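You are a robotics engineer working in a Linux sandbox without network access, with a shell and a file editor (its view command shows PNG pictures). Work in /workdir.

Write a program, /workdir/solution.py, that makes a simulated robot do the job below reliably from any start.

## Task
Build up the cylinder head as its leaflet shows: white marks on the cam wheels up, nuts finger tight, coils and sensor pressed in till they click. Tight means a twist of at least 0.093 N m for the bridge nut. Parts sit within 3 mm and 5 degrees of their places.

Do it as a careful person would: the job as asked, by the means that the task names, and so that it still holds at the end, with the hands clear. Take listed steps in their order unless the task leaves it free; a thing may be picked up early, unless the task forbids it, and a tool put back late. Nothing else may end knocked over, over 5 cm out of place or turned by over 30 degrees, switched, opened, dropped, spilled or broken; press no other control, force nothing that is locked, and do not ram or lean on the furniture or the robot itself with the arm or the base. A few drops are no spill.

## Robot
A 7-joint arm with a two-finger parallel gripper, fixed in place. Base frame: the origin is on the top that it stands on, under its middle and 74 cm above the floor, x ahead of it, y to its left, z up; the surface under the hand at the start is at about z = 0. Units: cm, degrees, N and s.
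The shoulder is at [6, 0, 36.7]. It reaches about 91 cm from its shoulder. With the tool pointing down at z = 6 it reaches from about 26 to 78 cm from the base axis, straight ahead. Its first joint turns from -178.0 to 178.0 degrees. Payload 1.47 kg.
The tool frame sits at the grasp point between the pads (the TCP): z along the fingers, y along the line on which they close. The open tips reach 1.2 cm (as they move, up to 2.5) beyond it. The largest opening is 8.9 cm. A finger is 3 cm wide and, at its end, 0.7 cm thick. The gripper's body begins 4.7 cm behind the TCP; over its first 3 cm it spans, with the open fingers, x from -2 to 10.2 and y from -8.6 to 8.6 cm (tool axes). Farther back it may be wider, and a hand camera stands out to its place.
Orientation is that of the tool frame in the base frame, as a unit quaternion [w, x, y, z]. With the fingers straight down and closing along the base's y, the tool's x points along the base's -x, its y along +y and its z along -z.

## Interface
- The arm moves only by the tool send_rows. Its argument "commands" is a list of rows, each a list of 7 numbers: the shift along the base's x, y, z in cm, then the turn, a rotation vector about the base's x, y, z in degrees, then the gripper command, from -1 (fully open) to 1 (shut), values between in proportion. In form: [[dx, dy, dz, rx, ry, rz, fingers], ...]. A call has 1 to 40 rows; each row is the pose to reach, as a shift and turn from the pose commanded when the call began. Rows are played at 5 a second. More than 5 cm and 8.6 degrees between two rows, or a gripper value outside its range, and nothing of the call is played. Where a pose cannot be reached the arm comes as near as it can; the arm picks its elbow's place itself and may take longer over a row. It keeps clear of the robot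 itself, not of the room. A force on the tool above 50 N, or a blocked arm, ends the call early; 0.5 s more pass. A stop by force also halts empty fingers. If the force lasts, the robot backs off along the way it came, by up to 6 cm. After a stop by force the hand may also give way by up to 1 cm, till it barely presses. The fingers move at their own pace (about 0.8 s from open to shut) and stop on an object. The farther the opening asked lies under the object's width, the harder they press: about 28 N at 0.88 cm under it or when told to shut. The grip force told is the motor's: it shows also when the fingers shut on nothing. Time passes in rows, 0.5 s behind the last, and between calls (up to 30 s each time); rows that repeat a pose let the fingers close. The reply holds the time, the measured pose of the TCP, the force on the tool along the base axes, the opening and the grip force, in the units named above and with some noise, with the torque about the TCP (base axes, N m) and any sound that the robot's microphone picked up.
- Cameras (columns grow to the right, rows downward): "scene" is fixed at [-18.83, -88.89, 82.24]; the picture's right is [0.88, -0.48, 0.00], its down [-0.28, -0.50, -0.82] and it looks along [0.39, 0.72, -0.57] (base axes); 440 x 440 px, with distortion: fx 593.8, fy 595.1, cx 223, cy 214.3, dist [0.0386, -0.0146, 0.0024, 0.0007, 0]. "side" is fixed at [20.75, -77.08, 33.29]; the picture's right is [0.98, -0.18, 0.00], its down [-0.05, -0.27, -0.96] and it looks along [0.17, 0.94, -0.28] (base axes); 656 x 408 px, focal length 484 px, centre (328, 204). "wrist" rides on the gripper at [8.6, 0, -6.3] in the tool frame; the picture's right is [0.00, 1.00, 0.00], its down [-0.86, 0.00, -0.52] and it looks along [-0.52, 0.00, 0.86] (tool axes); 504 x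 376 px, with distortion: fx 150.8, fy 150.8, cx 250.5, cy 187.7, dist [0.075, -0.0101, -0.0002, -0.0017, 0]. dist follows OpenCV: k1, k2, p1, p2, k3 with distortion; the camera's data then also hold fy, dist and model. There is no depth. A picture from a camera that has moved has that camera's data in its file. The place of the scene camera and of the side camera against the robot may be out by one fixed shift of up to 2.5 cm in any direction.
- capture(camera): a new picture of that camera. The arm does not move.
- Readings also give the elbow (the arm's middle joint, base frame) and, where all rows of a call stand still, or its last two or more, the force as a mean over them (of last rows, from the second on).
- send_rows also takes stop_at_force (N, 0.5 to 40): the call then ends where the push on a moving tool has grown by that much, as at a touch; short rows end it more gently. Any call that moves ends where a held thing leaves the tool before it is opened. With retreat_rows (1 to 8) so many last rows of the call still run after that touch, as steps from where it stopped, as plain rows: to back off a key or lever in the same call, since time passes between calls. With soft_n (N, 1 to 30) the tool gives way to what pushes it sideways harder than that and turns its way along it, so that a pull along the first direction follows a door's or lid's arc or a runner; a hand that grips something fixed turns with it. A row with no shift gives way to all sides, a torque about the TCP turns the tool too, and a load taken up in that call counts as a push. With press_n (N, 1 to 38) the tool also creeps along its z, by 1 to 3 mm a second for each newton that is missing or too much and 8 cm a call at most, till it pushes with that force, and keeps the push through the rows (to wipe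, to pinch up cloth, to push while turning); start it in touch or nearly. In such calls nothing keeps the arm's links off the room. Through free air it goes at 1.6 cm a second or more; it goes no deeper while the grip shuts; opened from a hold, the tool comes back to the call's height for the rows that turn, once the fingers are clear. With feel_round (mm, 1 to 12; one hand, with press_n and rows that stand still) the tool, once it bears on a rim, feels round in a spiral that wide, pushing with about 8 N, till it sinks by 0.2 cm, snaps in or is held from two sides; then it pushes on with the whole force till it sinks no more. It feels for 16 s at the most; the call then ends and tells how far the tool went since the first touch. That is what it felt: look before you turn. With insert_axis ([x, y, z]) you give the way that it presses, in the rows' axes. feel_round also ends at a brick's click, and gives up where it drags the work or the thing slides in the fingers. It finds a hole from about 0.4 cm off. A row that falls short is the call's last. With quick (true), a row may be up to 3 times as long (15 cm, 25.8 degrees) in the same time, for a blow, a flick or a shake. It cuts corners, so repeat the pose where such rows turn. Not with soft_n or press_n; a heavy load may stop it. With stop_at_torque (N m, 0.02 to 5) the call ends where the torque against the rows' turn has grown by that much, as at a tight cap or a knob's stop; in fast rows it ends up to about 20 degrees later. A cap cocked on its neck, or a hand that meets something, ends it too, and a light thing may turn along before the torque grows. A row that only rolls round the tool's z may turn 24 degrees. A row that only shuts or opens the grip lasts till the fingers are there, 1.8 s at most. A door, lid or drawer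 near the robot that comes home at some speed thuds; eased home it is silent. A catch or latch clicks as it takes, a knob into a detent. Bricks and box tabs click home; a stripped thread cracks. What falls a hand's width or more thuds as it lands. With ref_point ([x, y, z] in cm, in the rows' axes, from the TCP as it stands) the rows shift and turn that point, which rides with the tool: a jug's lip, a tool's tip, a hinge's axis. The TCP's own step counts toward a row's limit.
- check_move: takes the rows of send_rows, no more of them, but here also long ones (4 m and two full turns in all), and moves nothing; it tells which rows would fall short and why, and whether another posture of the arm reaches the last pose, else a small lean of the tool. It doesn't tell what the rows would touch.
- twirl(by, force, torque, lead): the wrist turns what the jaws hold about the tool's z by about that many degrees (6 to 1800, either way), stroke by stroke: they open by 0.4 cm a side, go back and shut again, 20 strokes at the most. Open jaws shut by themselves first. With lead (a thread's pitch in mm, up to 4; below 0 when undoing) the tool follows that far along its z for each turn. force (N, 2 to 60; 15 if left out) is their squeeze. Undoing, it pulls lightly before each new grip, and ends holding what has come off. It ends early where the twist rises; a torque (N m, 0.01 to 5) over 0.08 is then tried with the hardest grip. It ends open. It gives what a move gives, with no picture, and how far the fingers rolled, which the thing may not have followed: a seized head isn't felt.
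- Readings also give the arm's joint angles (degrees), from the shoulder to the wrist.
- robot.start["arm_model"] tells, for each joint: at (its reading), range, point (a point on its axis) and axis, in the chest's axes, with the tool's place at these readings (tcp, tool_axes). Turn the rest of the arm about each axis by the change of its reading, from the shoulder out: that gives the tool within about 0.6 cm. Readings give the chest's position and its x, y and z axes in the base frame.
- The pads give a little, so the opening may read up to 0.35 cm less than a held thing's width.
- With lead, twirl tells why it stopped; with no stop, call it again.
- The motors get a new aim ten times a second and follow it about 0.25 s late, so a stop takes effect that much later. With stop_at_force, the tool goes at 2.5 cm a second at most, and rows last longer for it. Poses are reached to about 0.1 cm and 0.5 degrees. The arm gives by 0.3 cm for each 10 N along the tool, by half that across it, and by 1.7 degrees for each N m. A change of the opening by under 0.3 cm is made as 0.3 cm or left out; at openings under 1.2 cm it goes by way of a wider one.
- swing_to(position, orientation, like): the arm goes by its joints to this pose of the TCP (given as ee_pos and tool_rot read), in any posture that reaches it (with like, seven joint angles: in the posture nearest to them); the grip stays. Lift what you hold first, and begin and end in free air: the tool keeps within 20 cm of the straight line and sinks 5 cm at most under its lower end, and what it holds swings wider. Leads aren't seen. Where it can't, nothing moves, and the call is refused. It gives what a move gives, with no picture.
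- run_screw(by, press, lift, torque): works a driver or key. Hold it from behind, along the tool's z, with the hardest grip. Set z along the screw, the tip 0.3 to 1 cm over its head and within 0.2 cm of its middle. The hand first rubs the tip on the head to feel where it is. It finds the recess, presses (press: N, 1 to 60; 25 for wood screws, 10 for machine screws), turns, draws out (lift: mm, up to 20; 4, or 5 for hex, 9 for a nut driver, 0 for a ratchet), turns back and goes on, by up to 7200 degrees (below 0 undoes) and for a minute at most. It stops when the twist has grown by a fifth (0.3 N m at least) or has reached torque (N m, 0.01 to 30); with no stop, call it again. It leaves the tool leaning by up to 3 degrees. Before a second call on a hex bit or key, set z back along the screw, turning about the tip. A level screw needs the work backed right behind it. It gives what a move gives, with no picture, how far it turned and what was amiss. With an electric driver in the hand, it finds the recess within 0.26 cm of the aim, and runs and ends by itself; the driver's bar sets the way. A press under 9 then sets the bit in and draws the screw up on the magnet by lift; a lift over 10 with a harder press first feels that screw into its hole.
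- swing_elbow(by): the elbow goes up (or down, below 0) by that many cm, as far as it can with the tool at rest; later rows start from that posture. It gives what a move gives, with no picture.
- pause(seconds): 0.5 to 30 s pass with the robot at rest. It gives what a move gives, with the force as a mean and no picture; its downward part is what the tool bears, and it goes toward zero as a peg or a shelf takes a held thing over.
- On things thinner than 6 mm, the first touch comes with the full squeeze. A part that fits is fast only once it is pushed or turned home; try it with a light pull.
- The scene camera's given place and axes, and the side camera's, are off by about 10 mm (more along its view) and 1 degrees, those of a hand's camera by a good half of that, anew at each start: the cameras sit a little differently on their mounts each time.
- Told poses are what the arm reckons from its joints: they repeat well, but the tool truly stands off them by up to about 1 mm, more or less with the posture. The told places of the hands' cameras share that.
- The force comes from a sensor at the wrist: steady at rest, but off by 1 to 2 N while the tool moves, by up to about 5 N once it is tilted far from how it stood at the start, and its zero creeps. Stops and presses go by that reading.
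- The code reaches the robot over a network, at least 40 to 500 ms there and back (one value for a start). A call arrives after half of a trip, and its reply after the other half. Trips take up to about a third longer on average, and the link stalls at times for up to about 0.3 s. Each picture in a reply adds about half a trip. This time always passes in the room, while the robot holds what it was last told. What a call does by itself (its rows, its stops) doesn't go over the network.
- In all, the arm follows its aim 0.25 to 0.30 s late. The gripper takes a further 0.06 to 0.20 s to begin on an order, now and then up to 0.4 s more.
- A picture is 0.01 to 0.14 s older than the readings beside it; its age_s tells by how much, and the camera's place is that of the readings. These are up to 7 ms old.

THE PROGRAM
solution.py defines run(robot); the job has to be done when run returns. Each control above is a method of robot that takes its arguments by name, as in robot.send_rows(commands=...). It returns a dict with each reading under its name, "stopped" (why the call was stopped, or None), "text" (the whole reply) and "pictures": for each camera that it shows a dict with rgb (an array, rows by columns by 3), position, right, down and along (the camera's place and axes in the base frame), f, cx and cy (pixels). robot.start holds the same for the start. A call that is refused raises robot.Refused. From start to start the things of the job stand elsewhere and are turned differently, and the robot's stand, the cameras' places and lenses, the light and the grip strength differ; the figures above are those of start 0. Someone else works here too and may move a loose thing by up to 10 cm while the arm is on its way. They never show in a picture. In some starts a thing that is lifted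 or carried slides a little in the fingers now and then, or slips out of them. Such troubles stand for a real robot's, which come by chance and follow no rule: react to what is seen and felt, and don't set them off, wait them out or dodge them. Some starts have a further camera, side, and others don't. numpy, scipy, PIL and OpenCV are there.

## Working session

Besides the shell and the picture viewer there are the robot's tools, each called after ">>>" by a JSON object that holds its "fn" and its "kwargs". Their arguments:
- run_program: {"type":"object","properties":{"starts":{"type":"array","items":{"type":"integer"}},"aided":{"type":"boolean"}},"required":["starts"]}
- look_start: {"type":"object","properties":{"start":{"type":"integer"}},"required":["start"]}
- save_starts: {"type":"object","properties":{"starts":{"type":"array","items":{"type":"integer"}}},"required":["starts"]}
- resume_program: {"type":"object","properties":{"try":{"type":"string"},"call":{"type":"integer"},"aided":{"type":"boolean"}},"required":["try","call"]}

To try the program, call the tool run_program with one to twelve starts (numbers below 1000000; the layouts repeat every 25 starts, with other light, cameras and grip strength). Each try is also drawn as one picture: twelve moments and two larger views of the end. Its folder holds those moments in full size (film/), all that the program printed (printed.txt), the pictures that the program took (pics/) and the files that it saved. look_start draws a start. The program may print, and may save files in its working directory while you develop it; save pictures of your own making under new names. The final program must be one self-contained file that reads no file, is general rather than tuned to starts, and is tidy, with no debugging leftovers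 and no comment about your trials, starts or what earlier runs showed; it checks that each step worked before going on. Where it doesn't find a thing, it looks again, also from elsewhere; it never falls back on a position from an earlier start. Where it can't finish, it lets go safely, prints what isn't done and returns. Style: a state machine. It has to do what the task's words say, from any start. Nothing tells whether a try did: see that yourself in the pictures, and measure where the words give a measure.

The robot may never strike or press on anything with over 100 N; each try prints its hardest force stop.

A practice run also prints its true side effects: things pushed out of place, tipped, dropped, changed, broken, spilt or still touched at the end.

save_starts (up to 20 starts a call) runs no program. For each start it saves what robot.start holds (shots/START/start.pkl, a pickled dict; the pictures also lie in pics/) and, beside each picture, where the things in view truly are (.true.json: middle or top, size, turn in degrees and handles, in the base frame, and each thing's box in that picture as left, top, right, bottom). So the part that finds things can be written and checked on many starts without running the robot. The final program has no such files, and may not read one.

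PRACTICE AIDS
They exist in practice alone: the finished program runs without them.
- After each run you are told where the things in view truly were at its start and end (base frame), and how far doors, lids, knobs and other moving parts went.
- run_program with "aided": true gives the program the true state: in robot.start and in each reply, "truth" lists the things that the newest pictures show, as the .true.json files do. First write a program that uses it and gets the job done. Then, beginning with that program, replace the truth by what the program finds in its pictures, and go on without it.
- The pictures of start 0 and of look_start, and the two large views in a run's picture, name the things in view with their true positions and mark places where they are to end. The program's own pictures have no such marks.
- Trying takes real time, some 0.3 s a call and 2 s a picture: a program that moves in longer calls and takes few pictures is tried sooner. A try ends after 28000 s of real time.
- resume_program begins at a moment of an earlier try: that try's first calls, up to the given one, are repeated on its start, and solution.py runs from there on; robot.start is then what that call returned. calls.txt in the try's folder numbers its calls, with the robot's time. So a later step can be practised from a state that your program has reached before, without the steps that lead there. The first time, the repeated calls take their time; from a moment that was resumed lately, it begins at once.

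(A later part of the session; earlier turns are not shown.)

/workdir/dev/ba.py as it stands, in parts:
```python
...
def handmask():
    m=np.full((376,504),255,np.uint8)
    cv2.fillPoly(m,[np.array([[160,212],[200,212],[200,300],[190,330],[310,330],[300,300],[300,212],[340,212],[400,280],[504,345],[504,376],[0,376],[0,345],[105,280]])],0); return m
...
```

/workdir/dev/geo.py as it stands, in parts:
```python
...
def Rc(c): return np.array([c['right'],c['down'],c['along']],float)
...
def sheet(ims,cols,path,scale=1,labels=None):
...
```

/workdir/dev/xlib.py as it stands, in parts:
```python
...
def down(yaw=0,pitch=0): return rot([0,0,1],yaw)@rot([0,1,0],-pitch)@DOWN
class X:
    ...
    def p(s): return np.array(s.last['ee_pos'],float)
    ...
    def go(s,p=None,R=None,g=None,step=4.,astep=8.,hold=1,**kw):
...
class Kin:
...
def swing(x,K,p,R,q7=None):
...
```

>>> {"fn": "run_program", "kwargs": {"starts": [1,2]}}

```text
start 1: the program ran to its end; ended at 17 s after 13 calls; force stops 0; side effects: none; picture: runs/005_start1/film.png
truly, at the start (base frame, cm): cylinder head middle [31.7, 4.0, 6.3], turned -91.0 degrees; bucket tappet middle [26.9, -14.3, 1.3], turned 76.0 degrees; bucket tappet middle [31.1, -25.6, 1.3], turned 17.0 degrees; bucket tappet middle [18.6, -40.6, 1.3], turned -94.0 degrees; bucket tappet middle [7.3, -45.1, 1.3], turned 30.0 degrees; bucket tappet middle [35.4, -19.5, 1.3], turned 69.0 degrees; bucket tappet middle [53.2, -34.1, 1.3], turned 49.0 degrees; bucket tappet middle [26.8, -50.1, 1.3], turned 172.0 degrees; bucket tappet middle [36.5, -48.9, 1.3], turned -63.0 degrees; inlet camshaft middle [31.3, 36.7, 4.0], turned -76.0 degrees; exhaust camshaft middle [40.2, 38.8, 4.0], turned -76.0 degrees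; bearing bridge middle [8.0, 25.5, 1.1], turned -94.0 degrees; bearing bridge middle [7.1, 37.1, 1.1], turned -59.0 degrees; bridge nut middle [46.7, -48.3, 0.7], turned -170.0 degrees; bridge nut middle [43.3, -12.3, 0.7], turned 89.0 degrees; bridge nut middle [44.1, -19.7, 0.7], turned 157.0 degrees
truly, at the end (base frame, cm): cylinder head middle [31.7, 4.0, 6.3], turned -91.0 degrees; bucket tappet middle [26.9, -14.3, 1.3], turned 76.0 degrees; bucket tappet middle [31.1, -25.6, 1.3], turned 17.0 degrees; bucket tappet middle [18.6, -40.6, 1.3], turned -94.0 degrees; bucket tappet middle [7.3, -45.1, 1.3], turned 30.0 degrees; bucket tappet middle [35.4, -19.5, 1.3], turned 69.0 degrees; bucket tappet middle [53.2, -34.1, 1.3], turned 49.0 degrees; bucket tappet middle [26.8, -50.1, 1.3], turned 172.0 degrees; bucket tappet middle [36.5, -48.9, 1.3], turned -63.0 degrees; inlet camshaft middle [31.3, 36.7, 4.0], turned -76.0 degrees; exhaust camshaft middle [40.2, 38.8, 4.0], turned -76.0 degrees; bearing bridge middle [8.0, 25.5, 1.1], turned -94.0 degrees; bearing bridge middle [7.1, 37.1, 1.1], turned -59.0 degrees; bridge nut middle [46.7, -48.3, 0.7], turned -170.0 degrees; bridge nut middle [43.3, -12.3, 0.7], turned 89.0 degrees; bridge nut middle [44.1, -19.7, 0.7], turned 157.0 degrees
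go 1.2 [45.55, -17.19, 36.01] [0.001, 0.0, 1.0, 0.0] F [0.1, 0.1, 0.1] T [-0.01, 0.01, 0.0] gap 8.87 0.1 [-29.8, -8.5, 5.9, 120.7, 1.0, 67.8, 155.7] None []
swing [-75.   -8.   -0.  123.5   0.   64.5 -90. ] 6.9 [17.14, -41.5, 33.95] [0.002, 0.991, 0.13, -0.001] F [-0.1, 0.0, 0.1] T [0.0, -0.02, 0.0] gap 8.87 0.3 [-69.3, -8.1, -5.4, 123.7, -1.0, 64.1, -89.2] None []
swing [-45.   -8.   -0.  123.5   0.   64.5 -90. ] 9.2 [36.32, -30.48, 34.04] [0.0, 0.924, 0.383, 0.001] F [-0.1, 0.1, 0.2] T [-0.01, -0.01, 0.0] gap 8.87 0.2 [-44.7, -8.0, -0.5, 123.5, 0.0, 64.5, -90.1] None []
swing [-15.   -8.   -0.  123.5   0.   64.5 -90. ] 11.0 [47.44, -11.18, 34.02] [0.0, 0.793, 0.609, -0.002] F [-0.1, -0.1, 0.1] T [0.01, -0.01, 0.0] gap 8.87 0.1 [-14.8, -8.0, -0.2, 123.5, -0.2, 64.6, -89.9] None []
swing [ 15.   -8.   -0.  123.5   0.   64.5 -90. ] 12.6 [47.42, 11.19, 34.0] [0.002, 0.609, 0.793, 0.001] F [-0.3, 0.2, 0.0] T [-0.02, -0.03, 0.0] gap 8.87 0.1 [14.2, -8.3, 0.9, 123.9, 0.0, 64.3, -89.9] None []
swing [ 45.   -8.   -0.  123.5   0.   64.5 -90. ] 14.9 [36.47, 30.28, 33.96] [-0.002, 0.384, 0.923, -0.001] F [-0.3, 0.0, 0.3] T [0.0, -0.04, 0.0] gap 8.87 0.0 [43.0, -7.9, 1.6, 123.4, 0.5, 64.6, -90.4] None []
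swing [ 75.   -8.   -0.  123.5   0.   64.5 -90. ] 16.5 [17.09, 41.46, 33.96] [-0.001, 0.13, 0.991, -0.001] F [-0.2, 0.0, 0.2] T [0.01, -0.02, 0.0] gap 8.87 0.1 [72.4, -8.1, 2.4, 123.6, 0.4, 64.5, -90.3] None []

start 2: the program ran to its end; ended at 21 s after 13 calls; force stops 0; side effects: none; picture: runs/005_start2/film.png
truly, at the start (base frame, cm): cylinder head middle [35.1, 4.5, 6.3], turned -45.0 degrees; bucket tappet middle [45.4, -7.6, 1.3], turned -143.0 degrees; bucket tappet middle [54.3, -6.1, 1.3], turned 136.0 degrees; bucket tappet middle [69.3, -20.4, 1.3], turned -164.0 degrees; bucket tappet middle [34.8, -16.4, 1.3], turned 101.0 degrees; bucket tappet middle [53.8, 7.1, 1.3], turned -29.0 degrees; bucket tappet middle [58.0, -9.4, 1.3], turned 35.0 degrees; bucket tappet middle [65.7, -33.2, 1.3], turned -113.0 degrees; bucket tappet middle [82.3, -21.6, 1.3], turned -108.0 degrees; inlet camshaft middle [6.0, 31.1, 4.0], turned -29.0 degrees; exhaust camshaft middle [10.5, 39.2, 4.0], turned -29.0 degrees; bearing bridge middle [17.8, 11.8, 1.1], turned 124.0 degrees; bearing bridge middle [20.3, 47.4, 1.1], turned 55.0 degrees; bridge nut middle [57.4, -38.6, 0.7], turned 20.0 degrees; bridge nut middle [83.9, -12.2, 0.7], turned -146.0 degrees; bridge nut middle [51.4, -2.6, 0.7], turned 94.0 degrees
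truly, at the end (base frame, cm): cylinder head middle [35.1, 4.5, 6.3], turned -45.0 degrees; bucket tappet middle [45.4, -7.6, 1.3], turned -143.0 degrees; bucket tappet middle [54.3, -6.1, 1.3], turned 136.0 degrees; bucket tappet middle [69.3, -20.4, 1.3], turned -164.0 degrees; bucket tappet middle [34.8, -16.4, 1.3], turned 101.0 degrees; bucket tappet middle [53.8, 7.1, 1.3], turned -29.0 degrees; bucket tappet middle [58.0, -9.4, 1.3], turned 35.0 degrees; bucket tappet middle [65.7, -33.2, 1.3], turned -113.0 degrees; bucket tappet middle [82.3, -21.6, 1.3], turned -108.0 degrees; inlet camshaft middle [6.0, 31.1, 4.0], turned -29.0 degrees; exhaust camshaft middle [10.5, 39.2, 4.0], turned -29.0 degrees; bearing bridge middle [17.8, 11.8, 1.1], turned 124.0 degrees; bearing bridge middle [20.3, 47.4, 1.1], turned 55.0 degrees; bridge nut middle [57.4, -38.6, 0.7], turned 20.0 degrees; bridge nut middle [83.9, -12.2, 0.7], turned -146.0 degrees; bridge nut middle [51.4, -2.6, 0.7], turned 94.0 degrees
go 1.1 [44.72, -14.81, 36.01] [-0.001, 0.001, 1.0, 0.0] F [0.1, 0.1, 0.0] T [-0.01, -0.01, 0.0] gap 8.88 0.0 [-58.1, -14.2, 34.0, 123.7, 8.4, 68.5, 152.0] None []
swing [-75.   -7.9   0.  123.4  -0.   64.5 -90. ] 7.0 [17.1, -41.51, 33.99] [0.0, 0.991, 0.13, 0.001] F [0.0, 0.0, 0.0] T [0.0, -0.01, 0.01] gap 8.88 0.1 [-70.7, -8.0, -4.2, 123.5, -0.6, 64.5, -89.6] None []
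swing [-45.   -7.9   0.  123.4  -0.   64.5 -90. ] 9.3 [36.46, -30.34, 33.99] [0.0, 0.923, 0.386, -0.003] F [0.0, 0.3, 0.1] T [-0.04, -0.02, -0.01] gap 8.88 0.0 [-46.1, -7.8, 1.3, 123.3, -0.2, 64.6, -90.1] None []
swing [-15.   -7.9   0.  123.5  -0.   64.5 -90. ] 12.4 [47.58, -11.2, 34.03] [0.0, 0.794, 0.608, 0.0] F [0.1, 0.1, -0.1] T [-0.01, -0.01, 0.0] gap 8.88 0.0 [-14.5, -7.9, -0.5, 123.4, -0.1, 64.5, -89.9] None []
swing [ 15.   -7.9   0.  123.5  -0.   64.5 -90. ] 14.9 [47.49, 11.16, 34.0] [0.0, 0.609, 0.793, 0.0] F [0.2, 0.1, -0.1] T [-0.02, 0.02, 0.01] gap 8.88 0.2 [15.1, -8.0, -0.1, 123.5, 0.0, 64.5, -90.0] None []
swing [ 45.   -8.    0.  123.5  -0.   64.5 -90. ] 17.9 [36.44, 30.32, 34.02] [0.001, 0.383, 0.924, 0.002] F [0.2, 0.1, 0.1] T [-0.01, 0.02, 0.0] gap 8.88 0.1 [43.6, -8.1, 1.2, 123.6, 0.2, 64.3, -90.3] None []
swing [ 75.   -8.    0.  123.5  -0.   64.5 -90. ] 20.3 [17.06, 41.5, 33.99] [0.002, 0.131, 0.991, 0.0] F [-0.1, 0.0, 0.0] T [-0.01, -0.01, 0.0] gap 8.88 0.0 [72.1, -8.1, 2.9, 123.6, 0.2, 64.5, -90.1] None []
```

```bash
cd /workdir; cat > dev/e3.py <<'E'
def run(robot):
    x=X(robot); K=Kin(robot.start); x.show=lambda t:None
    x.go([*x.p[:2],max(36,x.p[2])])
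    out=[]
    for az in (-105,-75,-45,-15,15,45,75,105):
        a=np.radians(az); p=[6+43*np.cos(a),43*np.sin(a),34]
        swing(x,K,p,down(az-90),q7=-90); out.append(robot.capture(camera='wrist')['pictures']['wrist'])
    pickle.dump(out,open('survey.pkl','wb'))
E
cat dev/xlib.py dev/e3.py > solution.py
```

```text
(no output)
```

>>> {"fn": "run_program", "kwargs": {"starts": [0,1,2,3,4,5,6,7,8,9,10,11]}}

```text
start 0: the program ran to its end; ended at 22 s after 17 calls; force stops 0; side effects: none; picture: runs/006_start0/film.png
truly, at the start (base frame, cm): cylinder head middle [28.0, 18.3, 6.3], turned -90.0 degrees; bucket tappet middle [42.9, 1.4, 1.3], turned 63.0 degrees; bucket tappet middle [27.8, -31.1, 1.3], turned 45.0 degrees; bucket tappet middle [21.5, -22.0, 2.3], turned 42.0 degrees; bucket tappet middle [34.5, -15.9, 1.3], turned -17.0 degrees; bucket tappet middle [33.8, -4.0, 1.3], turned -166.0 degrees; bucket tappet middle [29.0, 1.7, 1.3], turned 43.0 degrees; bucket tappet middle [22.1, -32.4, 1.3], turned -42.0 degrees; bucket tappet middle [56.7, -5.3, 1.3], turned 19.0 degrees; inlet camshaft middle [30.6, 57.1, 4.0], turned -81.0 degrees; exhaust camshaft middle [39.6, 58.6, 4.0], turned -81.0 degrees; bearing bridge middle [16.1, 50.4, 1.1], turned 133.0 degrees; bearing bridge middle [15.5, 38.2, 1.1], turned -67.0 degrees; bridge nut middle [44.3, 19.4, 0.7], turned -124.0 degrees; bridge nut middle [50.5, -16.6, 0.7], turned -129.0 degrees; bridge nut middle [51.7, -6.0, 0.7], turned -33.0 degrees
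truly, at the end (base frame, cm): cylinder head middle [28.0, 18.3, 6.3], turned -90.0 degrees; bucket tappet middle [42.9, 1.4, 1.3], turned 63.0 degrees; bucket tappet middle [27.8, -31.1, 1.3], turned 45.0 degrees; bucket tappet middle [21.5, -22.0, 2.3], turned 42.0 degrees; bucket tappet middle [34.5, -15.9, 1.3], turned -17.0 degrees; bucket tappet middle [33.8, -4.0, 1.3], turned -166.0 degrees; bucket tappet middle [29.0, 1.7, 1.3], turned 43.0 degrees; bucket tappet middle [22.1, -32.4, 1.3], turned -42.0 degrees; bucket tappet middle [56.7, -5.3, 1.3], turned 19.0 degrees; inlet camshaft middle [30.6, 57.1, 4.0], turned -81.0 degrees; exhaust camshaft middle [39.6, 58.6, 4.0], turned -81.0 degrees; bearing bridge middle [16.1, 50.4, 1.1], turned 133.0 degrees; bearing bridge middle [15.5, 38.2, 1.1], turned -67.0 degrees; bridge nut middle [44.3, 19.4, 0.7], turned -124.0 degrees; bridge nut middle [50.5, -16.6, 0.7], turned -129.0 degrees; bridge nut middle [51.7, -6.0, 0.7], turned -33.0 degrees

start 1: the program ran to its end; ended at 21 s after 17 calls; force stops 0; side effects: none; picture: runs/006_start1/film.png
truly, at the start (base frame, cm): cylinder head middle [31.7, 4.0, 6.3], turned -91.0 degrees; bucket tappet middle [26.9, -14.3, 1.3], turned 76.0 degrees; bucket tappet middle [31.1, -25.6, 1.3], turned 17.0 degrees; bucket tappet middle [18.6, -40.6, 1.3], turned -94.0 degrees; bucket tappet middle [7.3, -45.1, 1.3], turned 30.0 degrees; bucket tappet middle [35.4, -19.5, 1.3], turned 69.0 degrees; bucket tappet middle [53.2, -34.1, 1.3], turned 49.0 degrees; bucket tappet middle [26.8, -50.1, 1.3], turned 172.0 degrees; bucket tappet middle [36.5, -48.9, 1.3], turned -63.0 degrees; inlet camshaft middle [31.3, 36.7, 4.0], turned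 -76.0 degrees; exhaust camshaft middle [40.2, 38.8, 4.0], turned -76.0 degrees; bearing bridge middle [8.0, 25.5, 1.1], turned -94.0 degrees; bearing bridge middle [7.1, 37.1, 1.1], turned -59.0 degrees; bridge nut middle [46.7, -48.3, 0.7], turned -170.0 degrees; bridge nut middle [43.3, -12.3, 0.7], turned 89.0 degrees; bridge nut middle [44.1, -19.7, 0.7], turned 157.0 degrees
truly, at the end (base frame, cm): cylinder head middle [31.7, 4.0, 6.3], turned -91.0 degrees; bucket tappet middle [26.9, -14.3, 1.3], turned 76.0 degrees; bucket tappet middle [31.1, -25.6, 1.3], turned 17.0 degrees; bucket tappet middle [18.6, -40.6, 1.3], turned -94.0 degrees; bucket tappet middle [7.3, -45.1, 1.3], turned 30.0 degrees; bucket tappet middle [35.4, -19.5, 1.3], turned 69.0 degrees; bucket tappet middle [53.2, -34.1, 1.3], turned 49.0 degrees; bucket tappet middle [26.8, -50.1, 1.3], turned 172.0 degrees; bucket tappet middle [36.5, -48.9, 1.3], turned -63.0 degrees; inlet camshaft middle [31.3, 36.7, 4.0], turned -76.0 degrees; exhaust camshaft middle [40.2, 38.8, 4.0], turned -76.0 degrees; bearing bridge middle [8.0, 25.5, 1.1], turned -94.0 degrees; bearing bridge middle [7.1, 37.1, 1.1], turned -59.0 degrees; bridge nut middle [46.7, -48.3, 0.7], turned -170.0 degrees; bridge nut middle [43.3, -12.3, 0.7], turned 89.0 degrees; bridge nut middle [44.1, -19.7, 0.7], turned 157.0 degrees

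start 2: the program ran to its end; ended at 26 s after 17 calls; force stops 0; side effects: none; picture: runs/006_start2/film.png
truly, at the start (base frame, cm): cylinder head middle [35.1, 4.5, 6.3], turned -45.0 degrees; bucket tappet middle [45.4, -7.6, 1.3], turned -143.0 degrees; bucket tappet middle [54.3, -6.1, 1.3], turned 136.0 degrees; bucket tappet middle [69.3, -20.4, 1.3], turned -164.0 degrees; bucket tappet middle [34.8, -16.4, 1.3], turned 101.0 degrees; bucket tappet middle [53.8, 7.1, 1.3], turned -29.0 degrees; bucket tappet middle [58.0, -9.4, 1.3], turned 35.0 degrees; bucket tappet middle [65.7, -33.2, 1.3], turned -113.0 degrees; bucket tappet middle [82.3, -21.6, 1.3], turned -108.0 degrees; inlet camshaft middle [6.0, 31.1, 4.0], turned -29.0 degrees; exhaust camshaft middle [10.5, 39.2, 4.0], turned -29.0 degrees; bearing bridge middle [17.8, 11.8, 1.1], turned 124.0 degrees; bearing bridge middle [20.3, 47.4, 1.1], turned 55.0 degrees; bridge nut middle [57.4, -38.6, 0.7], turned 20.0 degrees; bridge nut middle [83.9, -12.2, 0.7], turned -146.0 degrees; bridge nut middle [51.4, -2.6, 0.7], turned 94.0 degrees
truly, at the end (base frame, cm): cylinder head middle [35.1, 4.5, 6.3], turned -45.0 degrees; bucket tappet middle [45.4, -7.6, 1.3], turned -143.0 degrees; bucket tappet middle [54.3, -6.1, 1.3], turned 136.0 degrees; bucket tappet middle [69.3, -20.4, 1.3], turned -164.0 degrees; bucket tappet middle [34.8, -16.4, 1.3], turned 101.0 degrees; bucket tappet middle [53.8, 7.1, 1.3], turned -29.0 degrees; bucket tappet middle [58.0, -9.4, 1.3], turned 35.0 degrees; bucket tappet middle [65.7, -33.2, 1.3], turned -113.0 degrees; bucket tappet middle [82.3, -21.6, 1.3], turned -108.0 degrees; inlet camshaft middle [6.0, 31.1, 4.0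], turned -29.0 degrees; exhaust camshaft middle [10.5, 39.2, 4.0], turned -29.0 degrees; bearing bridge middle [17.8, 11.8, 1.1], turned 124.0 degrees; bearing bridge middle [20.3, 47.4, 1.1], turned 55.0 degrees; bridge nut middle [57.4, -38.6, 0.7], turned 20.0 degrees; bridge nut middle [83.9, -12.2, 0.7], turned -146.0 degrees; bridge nut middle [51.4, -2.6, 0.7], turned 94.0 degrees

start 3: the program ran to its end; ended at 26 s after 17 calls; force stops 0; side effects: none; picture: runs/006_start3/film.png
truly, at the start (base frame, cm): cylinder head middle [25.6, 18.9, 6.3], turned -88.0 degrees; bucket tappet middle [56.9, -12.8, 1.3], turned 141.0 degrees; bucket tappet middle [23.7, -34.4, 1.3], turned -10.0 degrees; bucket tappet middle [32.6, -17.1, 1.3], turned 71.0 degrees; bucket tappet middle [31.9, -9.8, 1.3], turned 103.0 degrees; bucket tappet middle [50.0, -13.2, 1.3], turned -116.0 degrees; bucket tappet middle [45.1, -36.9, 1.3], turned -9.0 degrees; bucket tappet middle [8.5, -23.8, 1.3], turned -5.0 degrees; bucket tappet middle [39.5, 0.7, 1.3], turned 127.0 degrees; inlet camshaft middle [33.6, 48.0, 4.0], turned -90.0 degrees; exhaust camshaft middle [42.8, 48.0, 4.0], turned -90.0 degrees; bearing bridge middle [1.2, 44.3, 1.1], turned -78.0 degrees; bearing bridge middle [20.8, 38.1, 1.1], turned 91.0 degrees; bridge nut middle [44.3, 17.0, 0.7], turned -79.0 degrees; bridge nut middle [40.5, -3.7, 0.7], turned 176.0 degrees; bridge nut middle [36.2, -11.4, 0.7], turned -20.0 degrees
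truly, at the end (base frame, cm): cylinder head middle [25.6, 18.9, 6.3], turned -88.0 degrees; bucket tappet middle [56.9, -12.8, 1.3], turned 141.0 degrees; bucket tappet middle [23.7, -34.4, 1.3], turned -10.0 degrees; bucket tappet middle [32.6, -17.1, 1.3], turned 71.0 degrees; bucket tappet middle [31.9, -9.8, 1.3], turned 103.0 degrees; bucket tappet middle [50.0, -13.2, 1.3], turned -116.0 degrees; bucket tappet middle [45.1, -36.9, 1.3], turned -9.0 degrees; bucket tappet middle [8.5, -23.8, 1.3], turned -5.0 degrees; bucket tappet middle [39.5, 0.7, 1.3], turned 127.0 degrees; inlet camshaft middle [33.6, 48.0, 4.0], turned -90.0 degrees; exhaust camshaft middle [42.8, 48.0, 4.0], turned -90.0 degrees; bearing bridge middle [1.2, 44.3, 1.1], turned -78.0 degrees; bearing bridge middle [20.8, 38.1, 1.1], turned 91.0 degrees; bridge nut middle [44.3, 17.0, 0.7], turned -79.0 degrees; bridge nut middle [40.5, -3.7, 0.7], turned 176.0 degrees; bridge nut middle [36.2, -11.4, 0.7], turned -20.0 degrees

start 4: the program ran to its end; ended at 21 s after 17 calls; force stops 0; side effects: none; picture: runs/006_start4/film.png
truly, at the start (base frame, cm): cylinder head middle [28.0, 13.3, 6.3], turned -90.0 degrees; bucket tappet middle [35.0, -14.9, 1.3], turned -53.0 degrees; bucket tappet middle [50.9, -14.6, 1.3], turned -90.0 degrees; bucket tappet middle [31.7, -3.2, 1.3], turned -121.0 degrees; bucket tappet middle [35.5, -28.8, 1.3], turned -170.0 degrees; bucket tappet middle [42.0, 0.7, 1.3], turned -27.0 degrees; bucket tappet middle [23.0, -40.8, 1.3], turned 175.0 degrees; bucket tappet middle [36.7, -35.1, 1.3], turned -140.0 degrees; bucket tappet middle [33.2, -21.6, 1.3], turned 4.0 degrees; inlet camshaft middle [36.4, 50.4, 4.0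], turned -90.0 degrees; exhaust camshaft middle [55.2, 57.1, 2.3], turned 59.0 degrees; bearing bridge middle [6.9, 41.5, 1.1], turned -104.0 degrees; bearing bridge middle [27.8, 38.7, 1.1], turned 9.0 degrees; bridge nut middle [42.1, 18.4, 0.7], turned -71.0 degrees; bridge nut middle [18.4, -38.6, 0.7], turned 32.0 degrees; bridge nut middle [33.1, -16.9, 0.7], turned 50.0 degrees
truly, at the end (base frame, cm): cylinder head middle [28.0, 13.3, 6.3], turned -90.0 degrees; bucket tappet middle [35.0, -14.9, 1.3], turned -53.0 degrees; bucket tappet middle [50.9, -14.6, 1.3], turned -90.0 degrees; bucket tappet middle [31.7, -3.2, 1.3], turned -121.0 degrees; bucket tappet middle [35.5, -28.8, 1.3], turned -170.0 degrees; bucket tappet middle [42.0, 0.7, 1.3], turned -27.0 degrees; bucket tappet middle [23.0, -40.8, 1.3], turned 175.0 degrees; bucket tappet middle [36.7, -35.1, 1.3], turned -140.0 degrees; bucket tappet middle [33.2, -21.6, 1.3], turned 4.0 degrees; inlet camshaft middle [36.4, 50.4, 4.0], turned -90.0 degrees; exhaust camshaft middle [55.2, 57.1, 2.3], turned 59.0 degrees; bearing bridge middle [6.9, 41.5, 1.1], turned -104.0 degrees; bearing bridge middle [27.8, 38.7, 1.1], turned 9.0 degrees; bridge nut middle [42.1, 18.4, 0.7], turned -71.0 degrees; bridge nut middle [18.4, -38.6, 0.7], turned 32.0 degrees; bridge nut middle [33.1, -16.9, 0.7], turned 50.0 degrees

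start 5: the program ran to its end; ended at 23 s after 17 calls; force stops 0; side effects: none; picture: runs/006_start5/film.png
truly, at the start (base frame, cm): cylinder head middle [28.0, 28.3, 6.3], turned -90.0 degrees; bucket tappet middle [20.0, 12.5, 1.3], turned -76.0 degrees; bucket tappet middle [32.7, 7.9, 1.3], turned -74.0 degrees; bucket tappet middle [17.6, -19.8, 1.3], turned 91.0 degrees; bucket tappet middle [35.1, 2.1, 1.3], turned -107.0 degrees; bucket tappet middle [40.8, 18.4, 1.3], turned -87.0 degrees; bucket tappet middle [27.5, 0.0, 2.3], turned 90.0 degrees; bucket tappet middle [23.5, -21.0, 1.3], turned -34.0 degrees; bucket tappet middle [42.4, 13.5, 1.3], turned -91.0 degrees; inlet camshaft middle [29.8, 60.6, 2.3], turned 88.0 degrees; exhaust camshaft middle [42.8, 68.2, 4.0], turned -83.0 degrees; bearing bridge middle [17.0, 53.4, 1.1], turned -136.0 degrees; bearing bridge middle [13.9, 73.1, 1.1], turned 59.0 degrees; bridge nut middle [59.4, 5.5, 0.7], turned 12.0 degrees; bridge nut middle [25.8, 12.5, 0.7], turned -125.0 degrees; bridge nut middle [51.4, -14.7, 0.7], turned -78.0 degrees
truly, at the end (base frame, cm): cylinder head middle [28.0, 28.3, 6.3], turned -90.0 degrees; bucket tappet middle [20.0, 12.5, 1.3], turned -76.0 degrees; bucket tappet middle [32.7, 7.9, 1.3], turned -74.0 degrees; bucket tappet middle [17.6, -19.8, 1.3], turned 91.0 degrees; bucket tappet middle [35.1, 2.1, 1.3], turned -107.0 degrees; bucket tappet middle [40.8, 18.4, 1.3], turned -87.0 degrees; bucket tappet middle [27.5, 0.0, 2.3], turned 90.0 degrees; bucket tappet middle [23.5, -21.0, 1.3], turned -34.0 degrees; bucket tappet middle [42.4, 13.5, 1.3], turned -91.0 degrees; inlet camshaft middle [29.8, 60.6, 2.3], turned 88.0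 degrees; exhaust camshaft middle [42.8, 68.2, 4.0], turned -83.0 degrees; bearing bridge middle [17.0, 53.4, 1.1], turned -136.0 degrees; bearing bridge middle [13.9, 73.1, 1.1], turned 59.0 degrees; bridge nut middle [59.4, 5.5, 0.7], turned 12.0 degrees; bridge nut middle [25.8, 12.5, 0.7], turned -125.0 degrees; bridge nut middle [51.4, -14.7, 0.7], turned -78.0 degrees

start 6: the program ran to its end; ended at 24 s after 17 calls; force stops 0; side effects: none; picture: runs/006_start6/film.png
truly, at the start (base frame, cm): cylinder head middle [28.0, 8.3, 6.3], turned -90.0 degrees; bucket tappet middle [37.6, -8.0, 1.3], turned 97.0 degrees; bucket tappet middle [34.1, -27.3, 1.3], turned 127.0 degrees; bucket tappet middle [34.7, -18.7, 1.3], turned 111.0 degrees; bucket tappet middle [14.7, -27.4, 1.3], turned -53.0 degrees; bucket tappet middle [43.5, 18.3, 1.3], turned -17.0 degrees; bucket tappet middle [42.7, 10.9, 1.3], turned 42.0 degrees; bucket tappet middle [30.4, -38.9, 1.3], turned -10.0 degrees; bucket tappet middle [18.6, -8.9, 1.3], turned -151.0 degrees; inlet camshaft middle [10.2, 30.0, 2.3], turned 4.0 degrees; exhaust camshaft middle [53.6, 48.0, 2.2], turned 96.0 degrees; bearing bridge middle [18.5, 46.5, 1.1], turned 150.0 degrees; bearing bridge middle [32.8, 25.5, 1.1], turned 95.0 degrees; bridge nut middle [49.6, -15.2, 0.7], turned 155.0 degrees; bridge nut middle [31.1, -7.1, 0.7], turned 10.0 degrees; bridge nut middle [15.1, -37.7, 0.7], turned -171.0 degrees
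truly, at the end (base frame, cm): cylinder head middle [28.0, 8.3, 6.3], turned -90.0 degrees; bucket tappet middle [37.6, -8.0, 1.3], turned 97.0 degrees; bucket tappet middle [34.1, -27.3, 1.3], turned 127.0 degrees; bucket tappet middle [34.7, -18.7, 1.3], turned 111.0 degrees; bucket tappet middle [14.7, -27.4, 1.3], turned -53.0 degrees; bucket tappet middle [43.5, 18.3, 1.3], turned -17.0 degrees; bucket tappet middle [42.7, 10.9, 1.3], turned 42.0 degrees; bucket tappet middle [30.4, -38.9, 1.3], turned -10.0 degrees; bucket tappet middle [18.6, -8.9, 1.3], turned -151.0 degrees; inlet camshaft middle [10.2, 30.0, 2.3], turned 4.0 degrees; exhaust camshaft middle [53.6, 48.0, 2.2], turned 96.0 degrees; bearing bridge middle [18.5, 46.5, 1.1], turned 150.0 degrees; bearing bridge middle [32.8, 25.5, 1.1], turned 95.0 degrees; bridge nut middle [49.6, -15.2, 0.7], turned 155.0 degrees; bridge nut middle [31.1, -7.1, 0.7], turned 10.0 degrees; bridge nut middle [15.1, -37.7, 0.7], turned -171.0 degrees

start 7: the program ran to its end; ended at 22 s after 17 calls; force stops 0; side effects: none; picture: runs/006_start7/film.png
truly, at the start (base frame, cm): cylinder head middle [24.6, 19.1, 6.3], turned -83.0 degrees; bucket tappet middle [40.0, 8.7, 1.3], turned 130.0 degrees; bucket tappet middle [34.5, -1.6, 1.3], turned 143.0 degrees; bucket tappet middle [21.5, -10.0, 2.3], turned 143.0 degrees; bucket tappet middle [32.5, -34.4, 1.3], turned -15.0 degrees; bucket tappet middle [34.1, -9.5, 1.3], turned -175.0 degrees; bucket tappet middle [57.1, -4.5, 1.3], turned -69.0 degrees; bucket tappet middle [34.1, -21.4, 1.3], turned -12.0 degrees; bucket tappet middle [8.6, -24.1, 1.3], turned -174.0 degrees; inlet camshaft middle [14.4, 54.6, 2.3],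 turned -8.0 degrees; exhaust camshaft middle [42.0, 53.6, 2.9], turned -171.0 degrees; bearing bridge middle [14.1, 38.5, 1.1], turned 111.0 degrees; bearing bridge middle [5.9, 45.7, 1.1], turned 97.0 degrees; bridge nut middle [48.4, -15.6, 0.7], turned -74.0 degrees; bridge nut middle [41.0, 0.4, 0.7], turned -99.0 degrees; bridge nut middle [39.5, -26.0, 0.7], turned 51.0 degrees
truly, at the end (base frame, cm): cylinder head middle [24.6, 19.1, 6.3], turned -83.0 degrees; bucket tappet middle [40.0, 8.7, 1.3], turned 130.0 degrees; bucket tappet middle [34.5, -1.6, 1.3], turned 143.0 degrees; bucket tappet middle [21.5, -10.0, 2.3], turned 143.0 degrees; bucket tappet middle [32.5, -34.4, 1.3], turned -15.0 degrees; bucket tappet middle [34.1, -9.5, 1.3], turned -175.0 degrees; bucket tappet middle [57.1, -4.5, 1.3], turned -69.0 degrees; bucket tappet middle [34.1, -21.4, 1.3], turned -12.0 degrees; bucket tappet middle [8.6, -24.1, 1.3], turned -174.0 degrees; inlet camshaft middle [14.4, 54.6, 2.3], turned -8.0 degrees; exhaust camshaft middle [42.0, 53.6, 2.9], turned -171.0 degrees; bearing bridge middle [14.1, 38.5, 1.1], turned 111.0 degrees; bearing bridge middle [5.9, 45.7, 1.1], turned 97.0 degrees; bridge nut middle [41.0, 0.4, 0.7], turned -99.0 degrees; bridge nut middle [39.5, -26.0, 0.7], turned 51.0 degrees; bridge nut middle [33.9, -28.4, 0.7], turned -15.0 degrees

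start 8: the program ran to its end; ended at 20 s after 17 calls; force stops 0; side effects: none; picture: runs/006_start8/film.png
truly, at the start (base frame, cm): cylinder head middle [31.0, 7.9, 6.3], turned -91.0 degrees; bucket tappet middle [34.4, -43.2, 1.3], turned 121.0 degrees; bucket tappet middle [15.9, -16.4, 2.3], turned 94.0 degrees; bucket tappet middle [30.9, -36.8, 1.3], turned -47.0 degrees; bucket tappet middle [22.9, -45.4, 1.3], turned -117.0 degrees; bucket tappet middle [18.2, -36.2, 1.3], turned 88.0 degrees; bucket tappet middle [52.7, -15.5, 1.3], turned -46.0 degrees; bucket tappet middle [32.0, -28.6, 1.3], turned -123.0 degrees; bucket tappet middle [54.4, -36.7, 1.3], turned 5.0 degrees; inlet camshaft middle [33.5, 37.1, 4.0], turned -87.0 degrees; exhaust camshaft middle [53.7, 49.7, 2.3], turned 106.0 degrees; bearing bridge middle [20.6, 31.5, 1.1], turned 131.0 degrees; bearing bridge middle [11.7, 49.2, 1.1], turned 17.0 degrees; bridge nut middle [44.0, -7.9, 0.7], turned -63.0 degrees; bridge nut middle [35.6, -9.7, 0.7], turned 38.0 degrees; bridge nut middle [50.1, -34.9, 0.7], turned -91.0 degrees
truly, at the end (base frame, cm): cylinder head middle [31.0, 7.9, 6.3], turned -91.0 degrees; bucket tappet middle [34.4, -43.2, 1.3], turned 121.0 degrees; bucket tappet middle [15.9, -16.4, 2.3], turned 94.0 degrees; bucket tappet middle [30.9, -36.8, 1.3], turned -47.0 degrees; bucket tappet middle [22.9, -45.4, 1.3], turned -117.0 degrees; bucket tappet middle [18.2, -36.2, 1.3], turned 88.0 degrees; bucket tappet middle [52.7, -15.5, 1.3], turned -46.0 degrees; bucket tappet middle [32.0, -28.6, 1.3], turned -123.0 degrees; bucket tappet middle [54.4, -36.7, 1.3], turned 5.0 degrees; inlet camshaft middle [33.5, 37.1, 4.0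], turned -87.0 degrees; exhaust camshaft middle [53.7, 49.7, 2.3], turned 106.0 degrees; bearing bridge middle [20.6, 31.5, 1.1], turned 131.0 degrees; bearing bridge middle [11.7, 49.2, 1.1], turned 17.0 degrees; bridge nut middle [44.0, -7.9, 0.7], turned -63.0 degrees; bridge nut middle [35.6, -9.7, 0.7], turned 38.0 degrees; bridge nut middle [50.1, -34.9, 0.7], turned -91.0 degrees

start 9: the program ran to its end; ended at 24 s after 17 calls; force stops 0; side effects: none; picture: runs/006_start9/film.png
truly, at the start (base frame, cm): cylinder head middle [28.0, 23.3, 6.3], turned -90.0 degrees; bucket tappet middle [42.8, 14.7, 1.3], turned 60.0 degrees; bucket tappet middle [34.5, 3.9, 1.3], turned -15.0 degrees; bucket tappet middle [14.6, 9.2, 1.3], turned 163.0 degrees; bucket tappet middle [31.0, -28.3, 1.3], turned 113.0 degrees; bucket tappet middle [58.6, -1.0, 1.3], turned 81.0 degrees; bucket tappet middle [35.6, -22.1, 1.3], turned 58.0 degrees; bucket tappet middle [33.7, -4.4, 1.3], turned 73.0 degrees; bucket tappet middle [36.6, -29.9, 1.3], turned 131.0 degrees; inlet camshaft middle [19.4, 41.7, 2.3], turned -178.0 degrees; exhaust camshaft middle [49.4, 58.6, 2.8], turned -160.0 degrees; bearing bridge middle [2.5, 59.2, 1.1], turned -52.0 degrees; bearing bridge middle [22.4, 58.7, 1.1], turned -15.0 degrees; bridge nut middle [25.3, -23.6, 0.7], turned 175.0 degrees; bridge nut middle [7.9, -20.6, 0.7], turned 128.0 degrees; bridge nut middle [47.7, -24.6, 0.7], turned 151.0 degrees
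truly, at the end (base frame, cm): cylinder head middle [28.0, 23.3, 6.3], turned -90.0 degrees; bucket tappet middle [42.8, 14.7, 1.3], turned 60.0 degrees; bucket tappet middle [34.5, 3.9, 1.3], turned -15.0 degrees; bucket tappet middle [14.6, 9.2, 1.3], turned 163.0 degrees; bucket tappet middle [31.0, -28.3, 1.3], turned 113.0 degrees; bucket tappet middle [58.6, -1.0, 1.3], turned 81.0 degrees; bucket tappet middle [35.6, -22.1, 1.3], turned 58.0 degrees; bucket tappet middle [33.7, -4.4, 1.3], turned 73.0 degrees; bucket tappet middle [36.6, -29.9, 1.3], turned 131.0 degrees; inlet camshaft middle [19.4, 41.7, 2.3], turned -178.0 degrees; exhaust camshaft middle [49.4, 58.6, 2.8], turned -160.0 degrees; bearing bridge middle [2.5, 59.2, 1.1], turned -52.0 degrees; bearing bridge middle [22.4, 58.7, 1.1], turned -15.0 degrees; bridge nut middle [25.3, -23.6, 0.7], turned 175.0 degrees; bridge nut middle [7.9, -20.6, 0.7], turned 128.0 degrees; bridge nut middle [47.7, -24.6, 0.7], turned 151.0 degrees

start 10: the program ran to its end; ended at 21 s after 17 calls; force stops 0; side effects: none; picture: runs/006_start10/film.png
truly, at the start (base frame, cm): cylinder head middle [46.9, 14.3, 6.3], turned -135.0 degrees; bucket tappet middle [32.1, 24.9, 1.3], turned -76.0 degrees; bucket tappet middle [34.1, -5.5, 1.3], turned 42.0 degrees; bucket tappet middle [42.7, -4.6, 1.3], turned 69.0 degrees; bucket tappet middle [17.0, -21.6, 1.3], turned 123.0 degrees; bucket tappet middle [27.6, -13.8, 1.3], turned -78.0 degrees; bucket tappet middle [10.3, -20.3, 1.3], turned 44.0 degrees; bucket tappet middle [31.5, -10.1, 1.3], turned -160.0 degrees; bucket tappet middle [30.2, 18.5, 1.3], turned 121.0 degrees; inlet camshaft middle [70.1, 41.1, 2.3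], turned 45.0 degrees; exhaust camshaft middle [81.9, 28.4, 4.0], turned -135.0 degrees; bearing bridge middle [54.0, 55.1, 1.1], turned -32.0 degrees; bearing bridge middle [33.0, 39.0, 1.1], turned 123.0 degrees; bridge nut middle [35.1, -28.2, 0.7], turned 20.0 degrees; bridge nut middle [38.4, -23.9, 0.7], turned 4.0 degrees; bridge nut middle [37.3, -3.0, 0.7], turned 128.0 degrees
truly, at the end (base frame, cm): cylinder head middle [46.9, 14.3, 6.3], turned -135.0 degrees; bucket tappet middle [32.1, 24.9, 1.3], turned -76.0 degrees; bucket tappet middle [34.1, -5.5, 1.3], turned 42.0 degrees; bucket tappet middle [42.7, -4.6, 1.3], turned 69.0 degrees; bucket tappet middle [17.0, -21.6, 1.3], turned 123.0 degrees; bucket tappet middle [27.6, -13.8, 1.3], turned -78.0 degrees; bucket tappet middle [10.3, -20.3, 1.3], turned 44.0 degrees; bucket tappet middle [31.5, -10.1, 1.3], turned -160.0 degrees; bucket tappet middle [30.2, 18.5, 1.3], turned 121.0 degrees; inlet camshaft middle [70.1, 41.1, 2.3], turned 45.0 degrees; exhaust camshaft middle [81.9, 28.4, 4.0], turned -135.0 degrees; bearing bridge middle [54.0, 55.1, 1.1], turned -32.0 degrees; bearing bridge middle [33.0, 39.0, 1.1], turned 123.0 degrees; bridge nut middle [35.1, -28.2, 0.7], turned 20.0 degrees; bridge nut middle [38.4, -23.9, 0.7], turned 4.0 degrees; bridge nut middle [37.3, -3.0, 0.7], turned 128.0 degrees

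start 11: the program ran to its end; ended at 24 s after 17 calls; force stops 0; side effects: none; picture: runs/006_start11/film.png
truly, at the start (base frame, cm): cylinder head middle [24.6, 6.0, 6.3], turned -88.0 degrees; bucket tappet middle [31.6, -40.7, 1.3], turned 94.0 degrees; bucket tappet middle [13.0, -25.9, 1.3], turned -132.0 degrees; bucket tappet middle [32.7, -11.0, 1.3], turned 97.0 degrees; bucket tappet middle [57.9, -26.9, 1.3], turned 175.0 degrees; bucket tappet middle [32.1, -19.2, 1.3], turned -133.0 degrees; bucket tappet middle [11.6, -31.3, 1.3], turned -45.0 degrees; bucket tappet middle [43.0, -40.1, 1.3], turned -109.0 degrees; bucket tappet middle [50.1, -14.6, 1.3], turned -26.0 degrees; inlet camshaft middle [29.2, 44.3, 4.0], turned -104.0 degrees; exhaust camshaft middle [38.2, 42.1, 4.0], turned -104.0 degrees; bearing bridge middle [25.1, 24.3, 1.1], turned -90.0 degrees; bearing bridge middle [9.4, 36.8, 1.1], turned -30.0 degrees; bridge nut middle [58.7, -31.9, 0.7], turned 72.0 degrees; bridge nut middle [44.3, -3.9, 0.7], turned -174.0 degrees; bridge nut middle [49.5, -28.1, 0.7], turned 140.0 degrees
truly, at the end (base frame, cm): cylinder head middle [24.6, 6.0, 6.3], turned -88.0 degrees; bucket tappet middle [31.6, -40.7, 1.3], turned 94.0 degrees; bucket tappet middle [13.0, -25.9, 1.3], turned -132.0 degrees; bucket tappet middle [32.7, -11.0, 1.3], turned 97.0 degrees; bucket tappet middle [57.9, -26.9, 1.3], turned 175.0 degrees; bucket tappet middle [32.1, -19.2, 1.3], turned -133.0 degrees; bucket tappet middle [11.6, -31.3, 1.3], turned -45.0 degrees; bucket tappet middle [43.0, -40.1, 1.3], turned -109.0 degrees; bucket tappet middle [50.1, -14.6, 1.3], turned -26.0 degrees; inlet camshaft middle [29.2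, 44.3, 4.0], turned -104.0 degrees; exhaust camshaft middle [38.2, 42.1, 4.0], turned -104.0 degrees; bearing bridge middle [25.1, 24.3, 1.1], turned -90.0 degrees; bearing bridge middle [9.4, 36.8, 1.1], turned -30.0 degrees; bridge nut middle [58.7, -31.9, 0.7], turned 72.0 degrees; bridge nut middle [44.3, -3.9, 0.7], turned -174.0 degrees; bridge nut middle [49.5, -28.1, 0.7], turned 140.0 degrees
```

```bash
cd /workdir; ls runs
```

```text
003_start0
004_start0
005_start1
005_start2
006_start0
006_start1
006_start10
006_start11
006_start2
006_start3
006_start4
006_start5
006_start6
006_start7
006_start8
006_start9
```

```bash
cd /workdir
cat > dev/mos.py <<'E'
from ba import *
def mosaic(cs,z,x0=-25,y0=-85,w=125,h=175,res=0.2,mode='near'):
    a,b=np.meshgrid(x0+np.arange(int(w/res))*res,y0+np.arange(int(h/res))*res,indexing='ij')
    P=np.dstack([a,b,np.full_like(a,z)]).reshape(-1,3); best=np.full(a.shape,1e9); out=np.zeros(a.shape+(3,),np.uint8)
    for c in cs:
        Q=(P-c['position'])@Rc(c).T; n=Q[:,:2]/np.maximum(Q[:,2:],1e-3); r2=(n**2).sum(1); k=c['dist']
        uv=(n*(1+k[0]*r2+k[1]*r2*r2)[:,None]*c['f']+[c['cx'],c['cy']]); uv[(r2>5)|(Q[:,2]<1)]=-10
        uv=uv.reshape(*a.shape,2).astype(np.float32)
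        m=cv2.remap(handmask(),uv[...,0],uv[...,1],cv2.INTER_LINEAR)>250
        im=cv2.remap(c['rgb'],uv[...,0],uv[...,1],cv2.INTER_CUBIC)
        d=np.hypot(a-c['position'][0],b-c['position'][1]); s=m&(d<best); best[s]=d[s]; out[s]=im[s]
    return out
E
python3 - <<'E'
import sys; sys.path.insert(0,'/workdir/dev')
from mos import *
ims=[mosaic(pickle.load(open(f'runs/006_start{i}/survey.pkl','rb')),1,res=0.25)[::-1,::-1] for i in (2,5,7,9,10,11)]
sheet(ims,3,'v/a.png',0.95,labels=(2,5,7,9,10,11))
E
```

```text
(no output)
```

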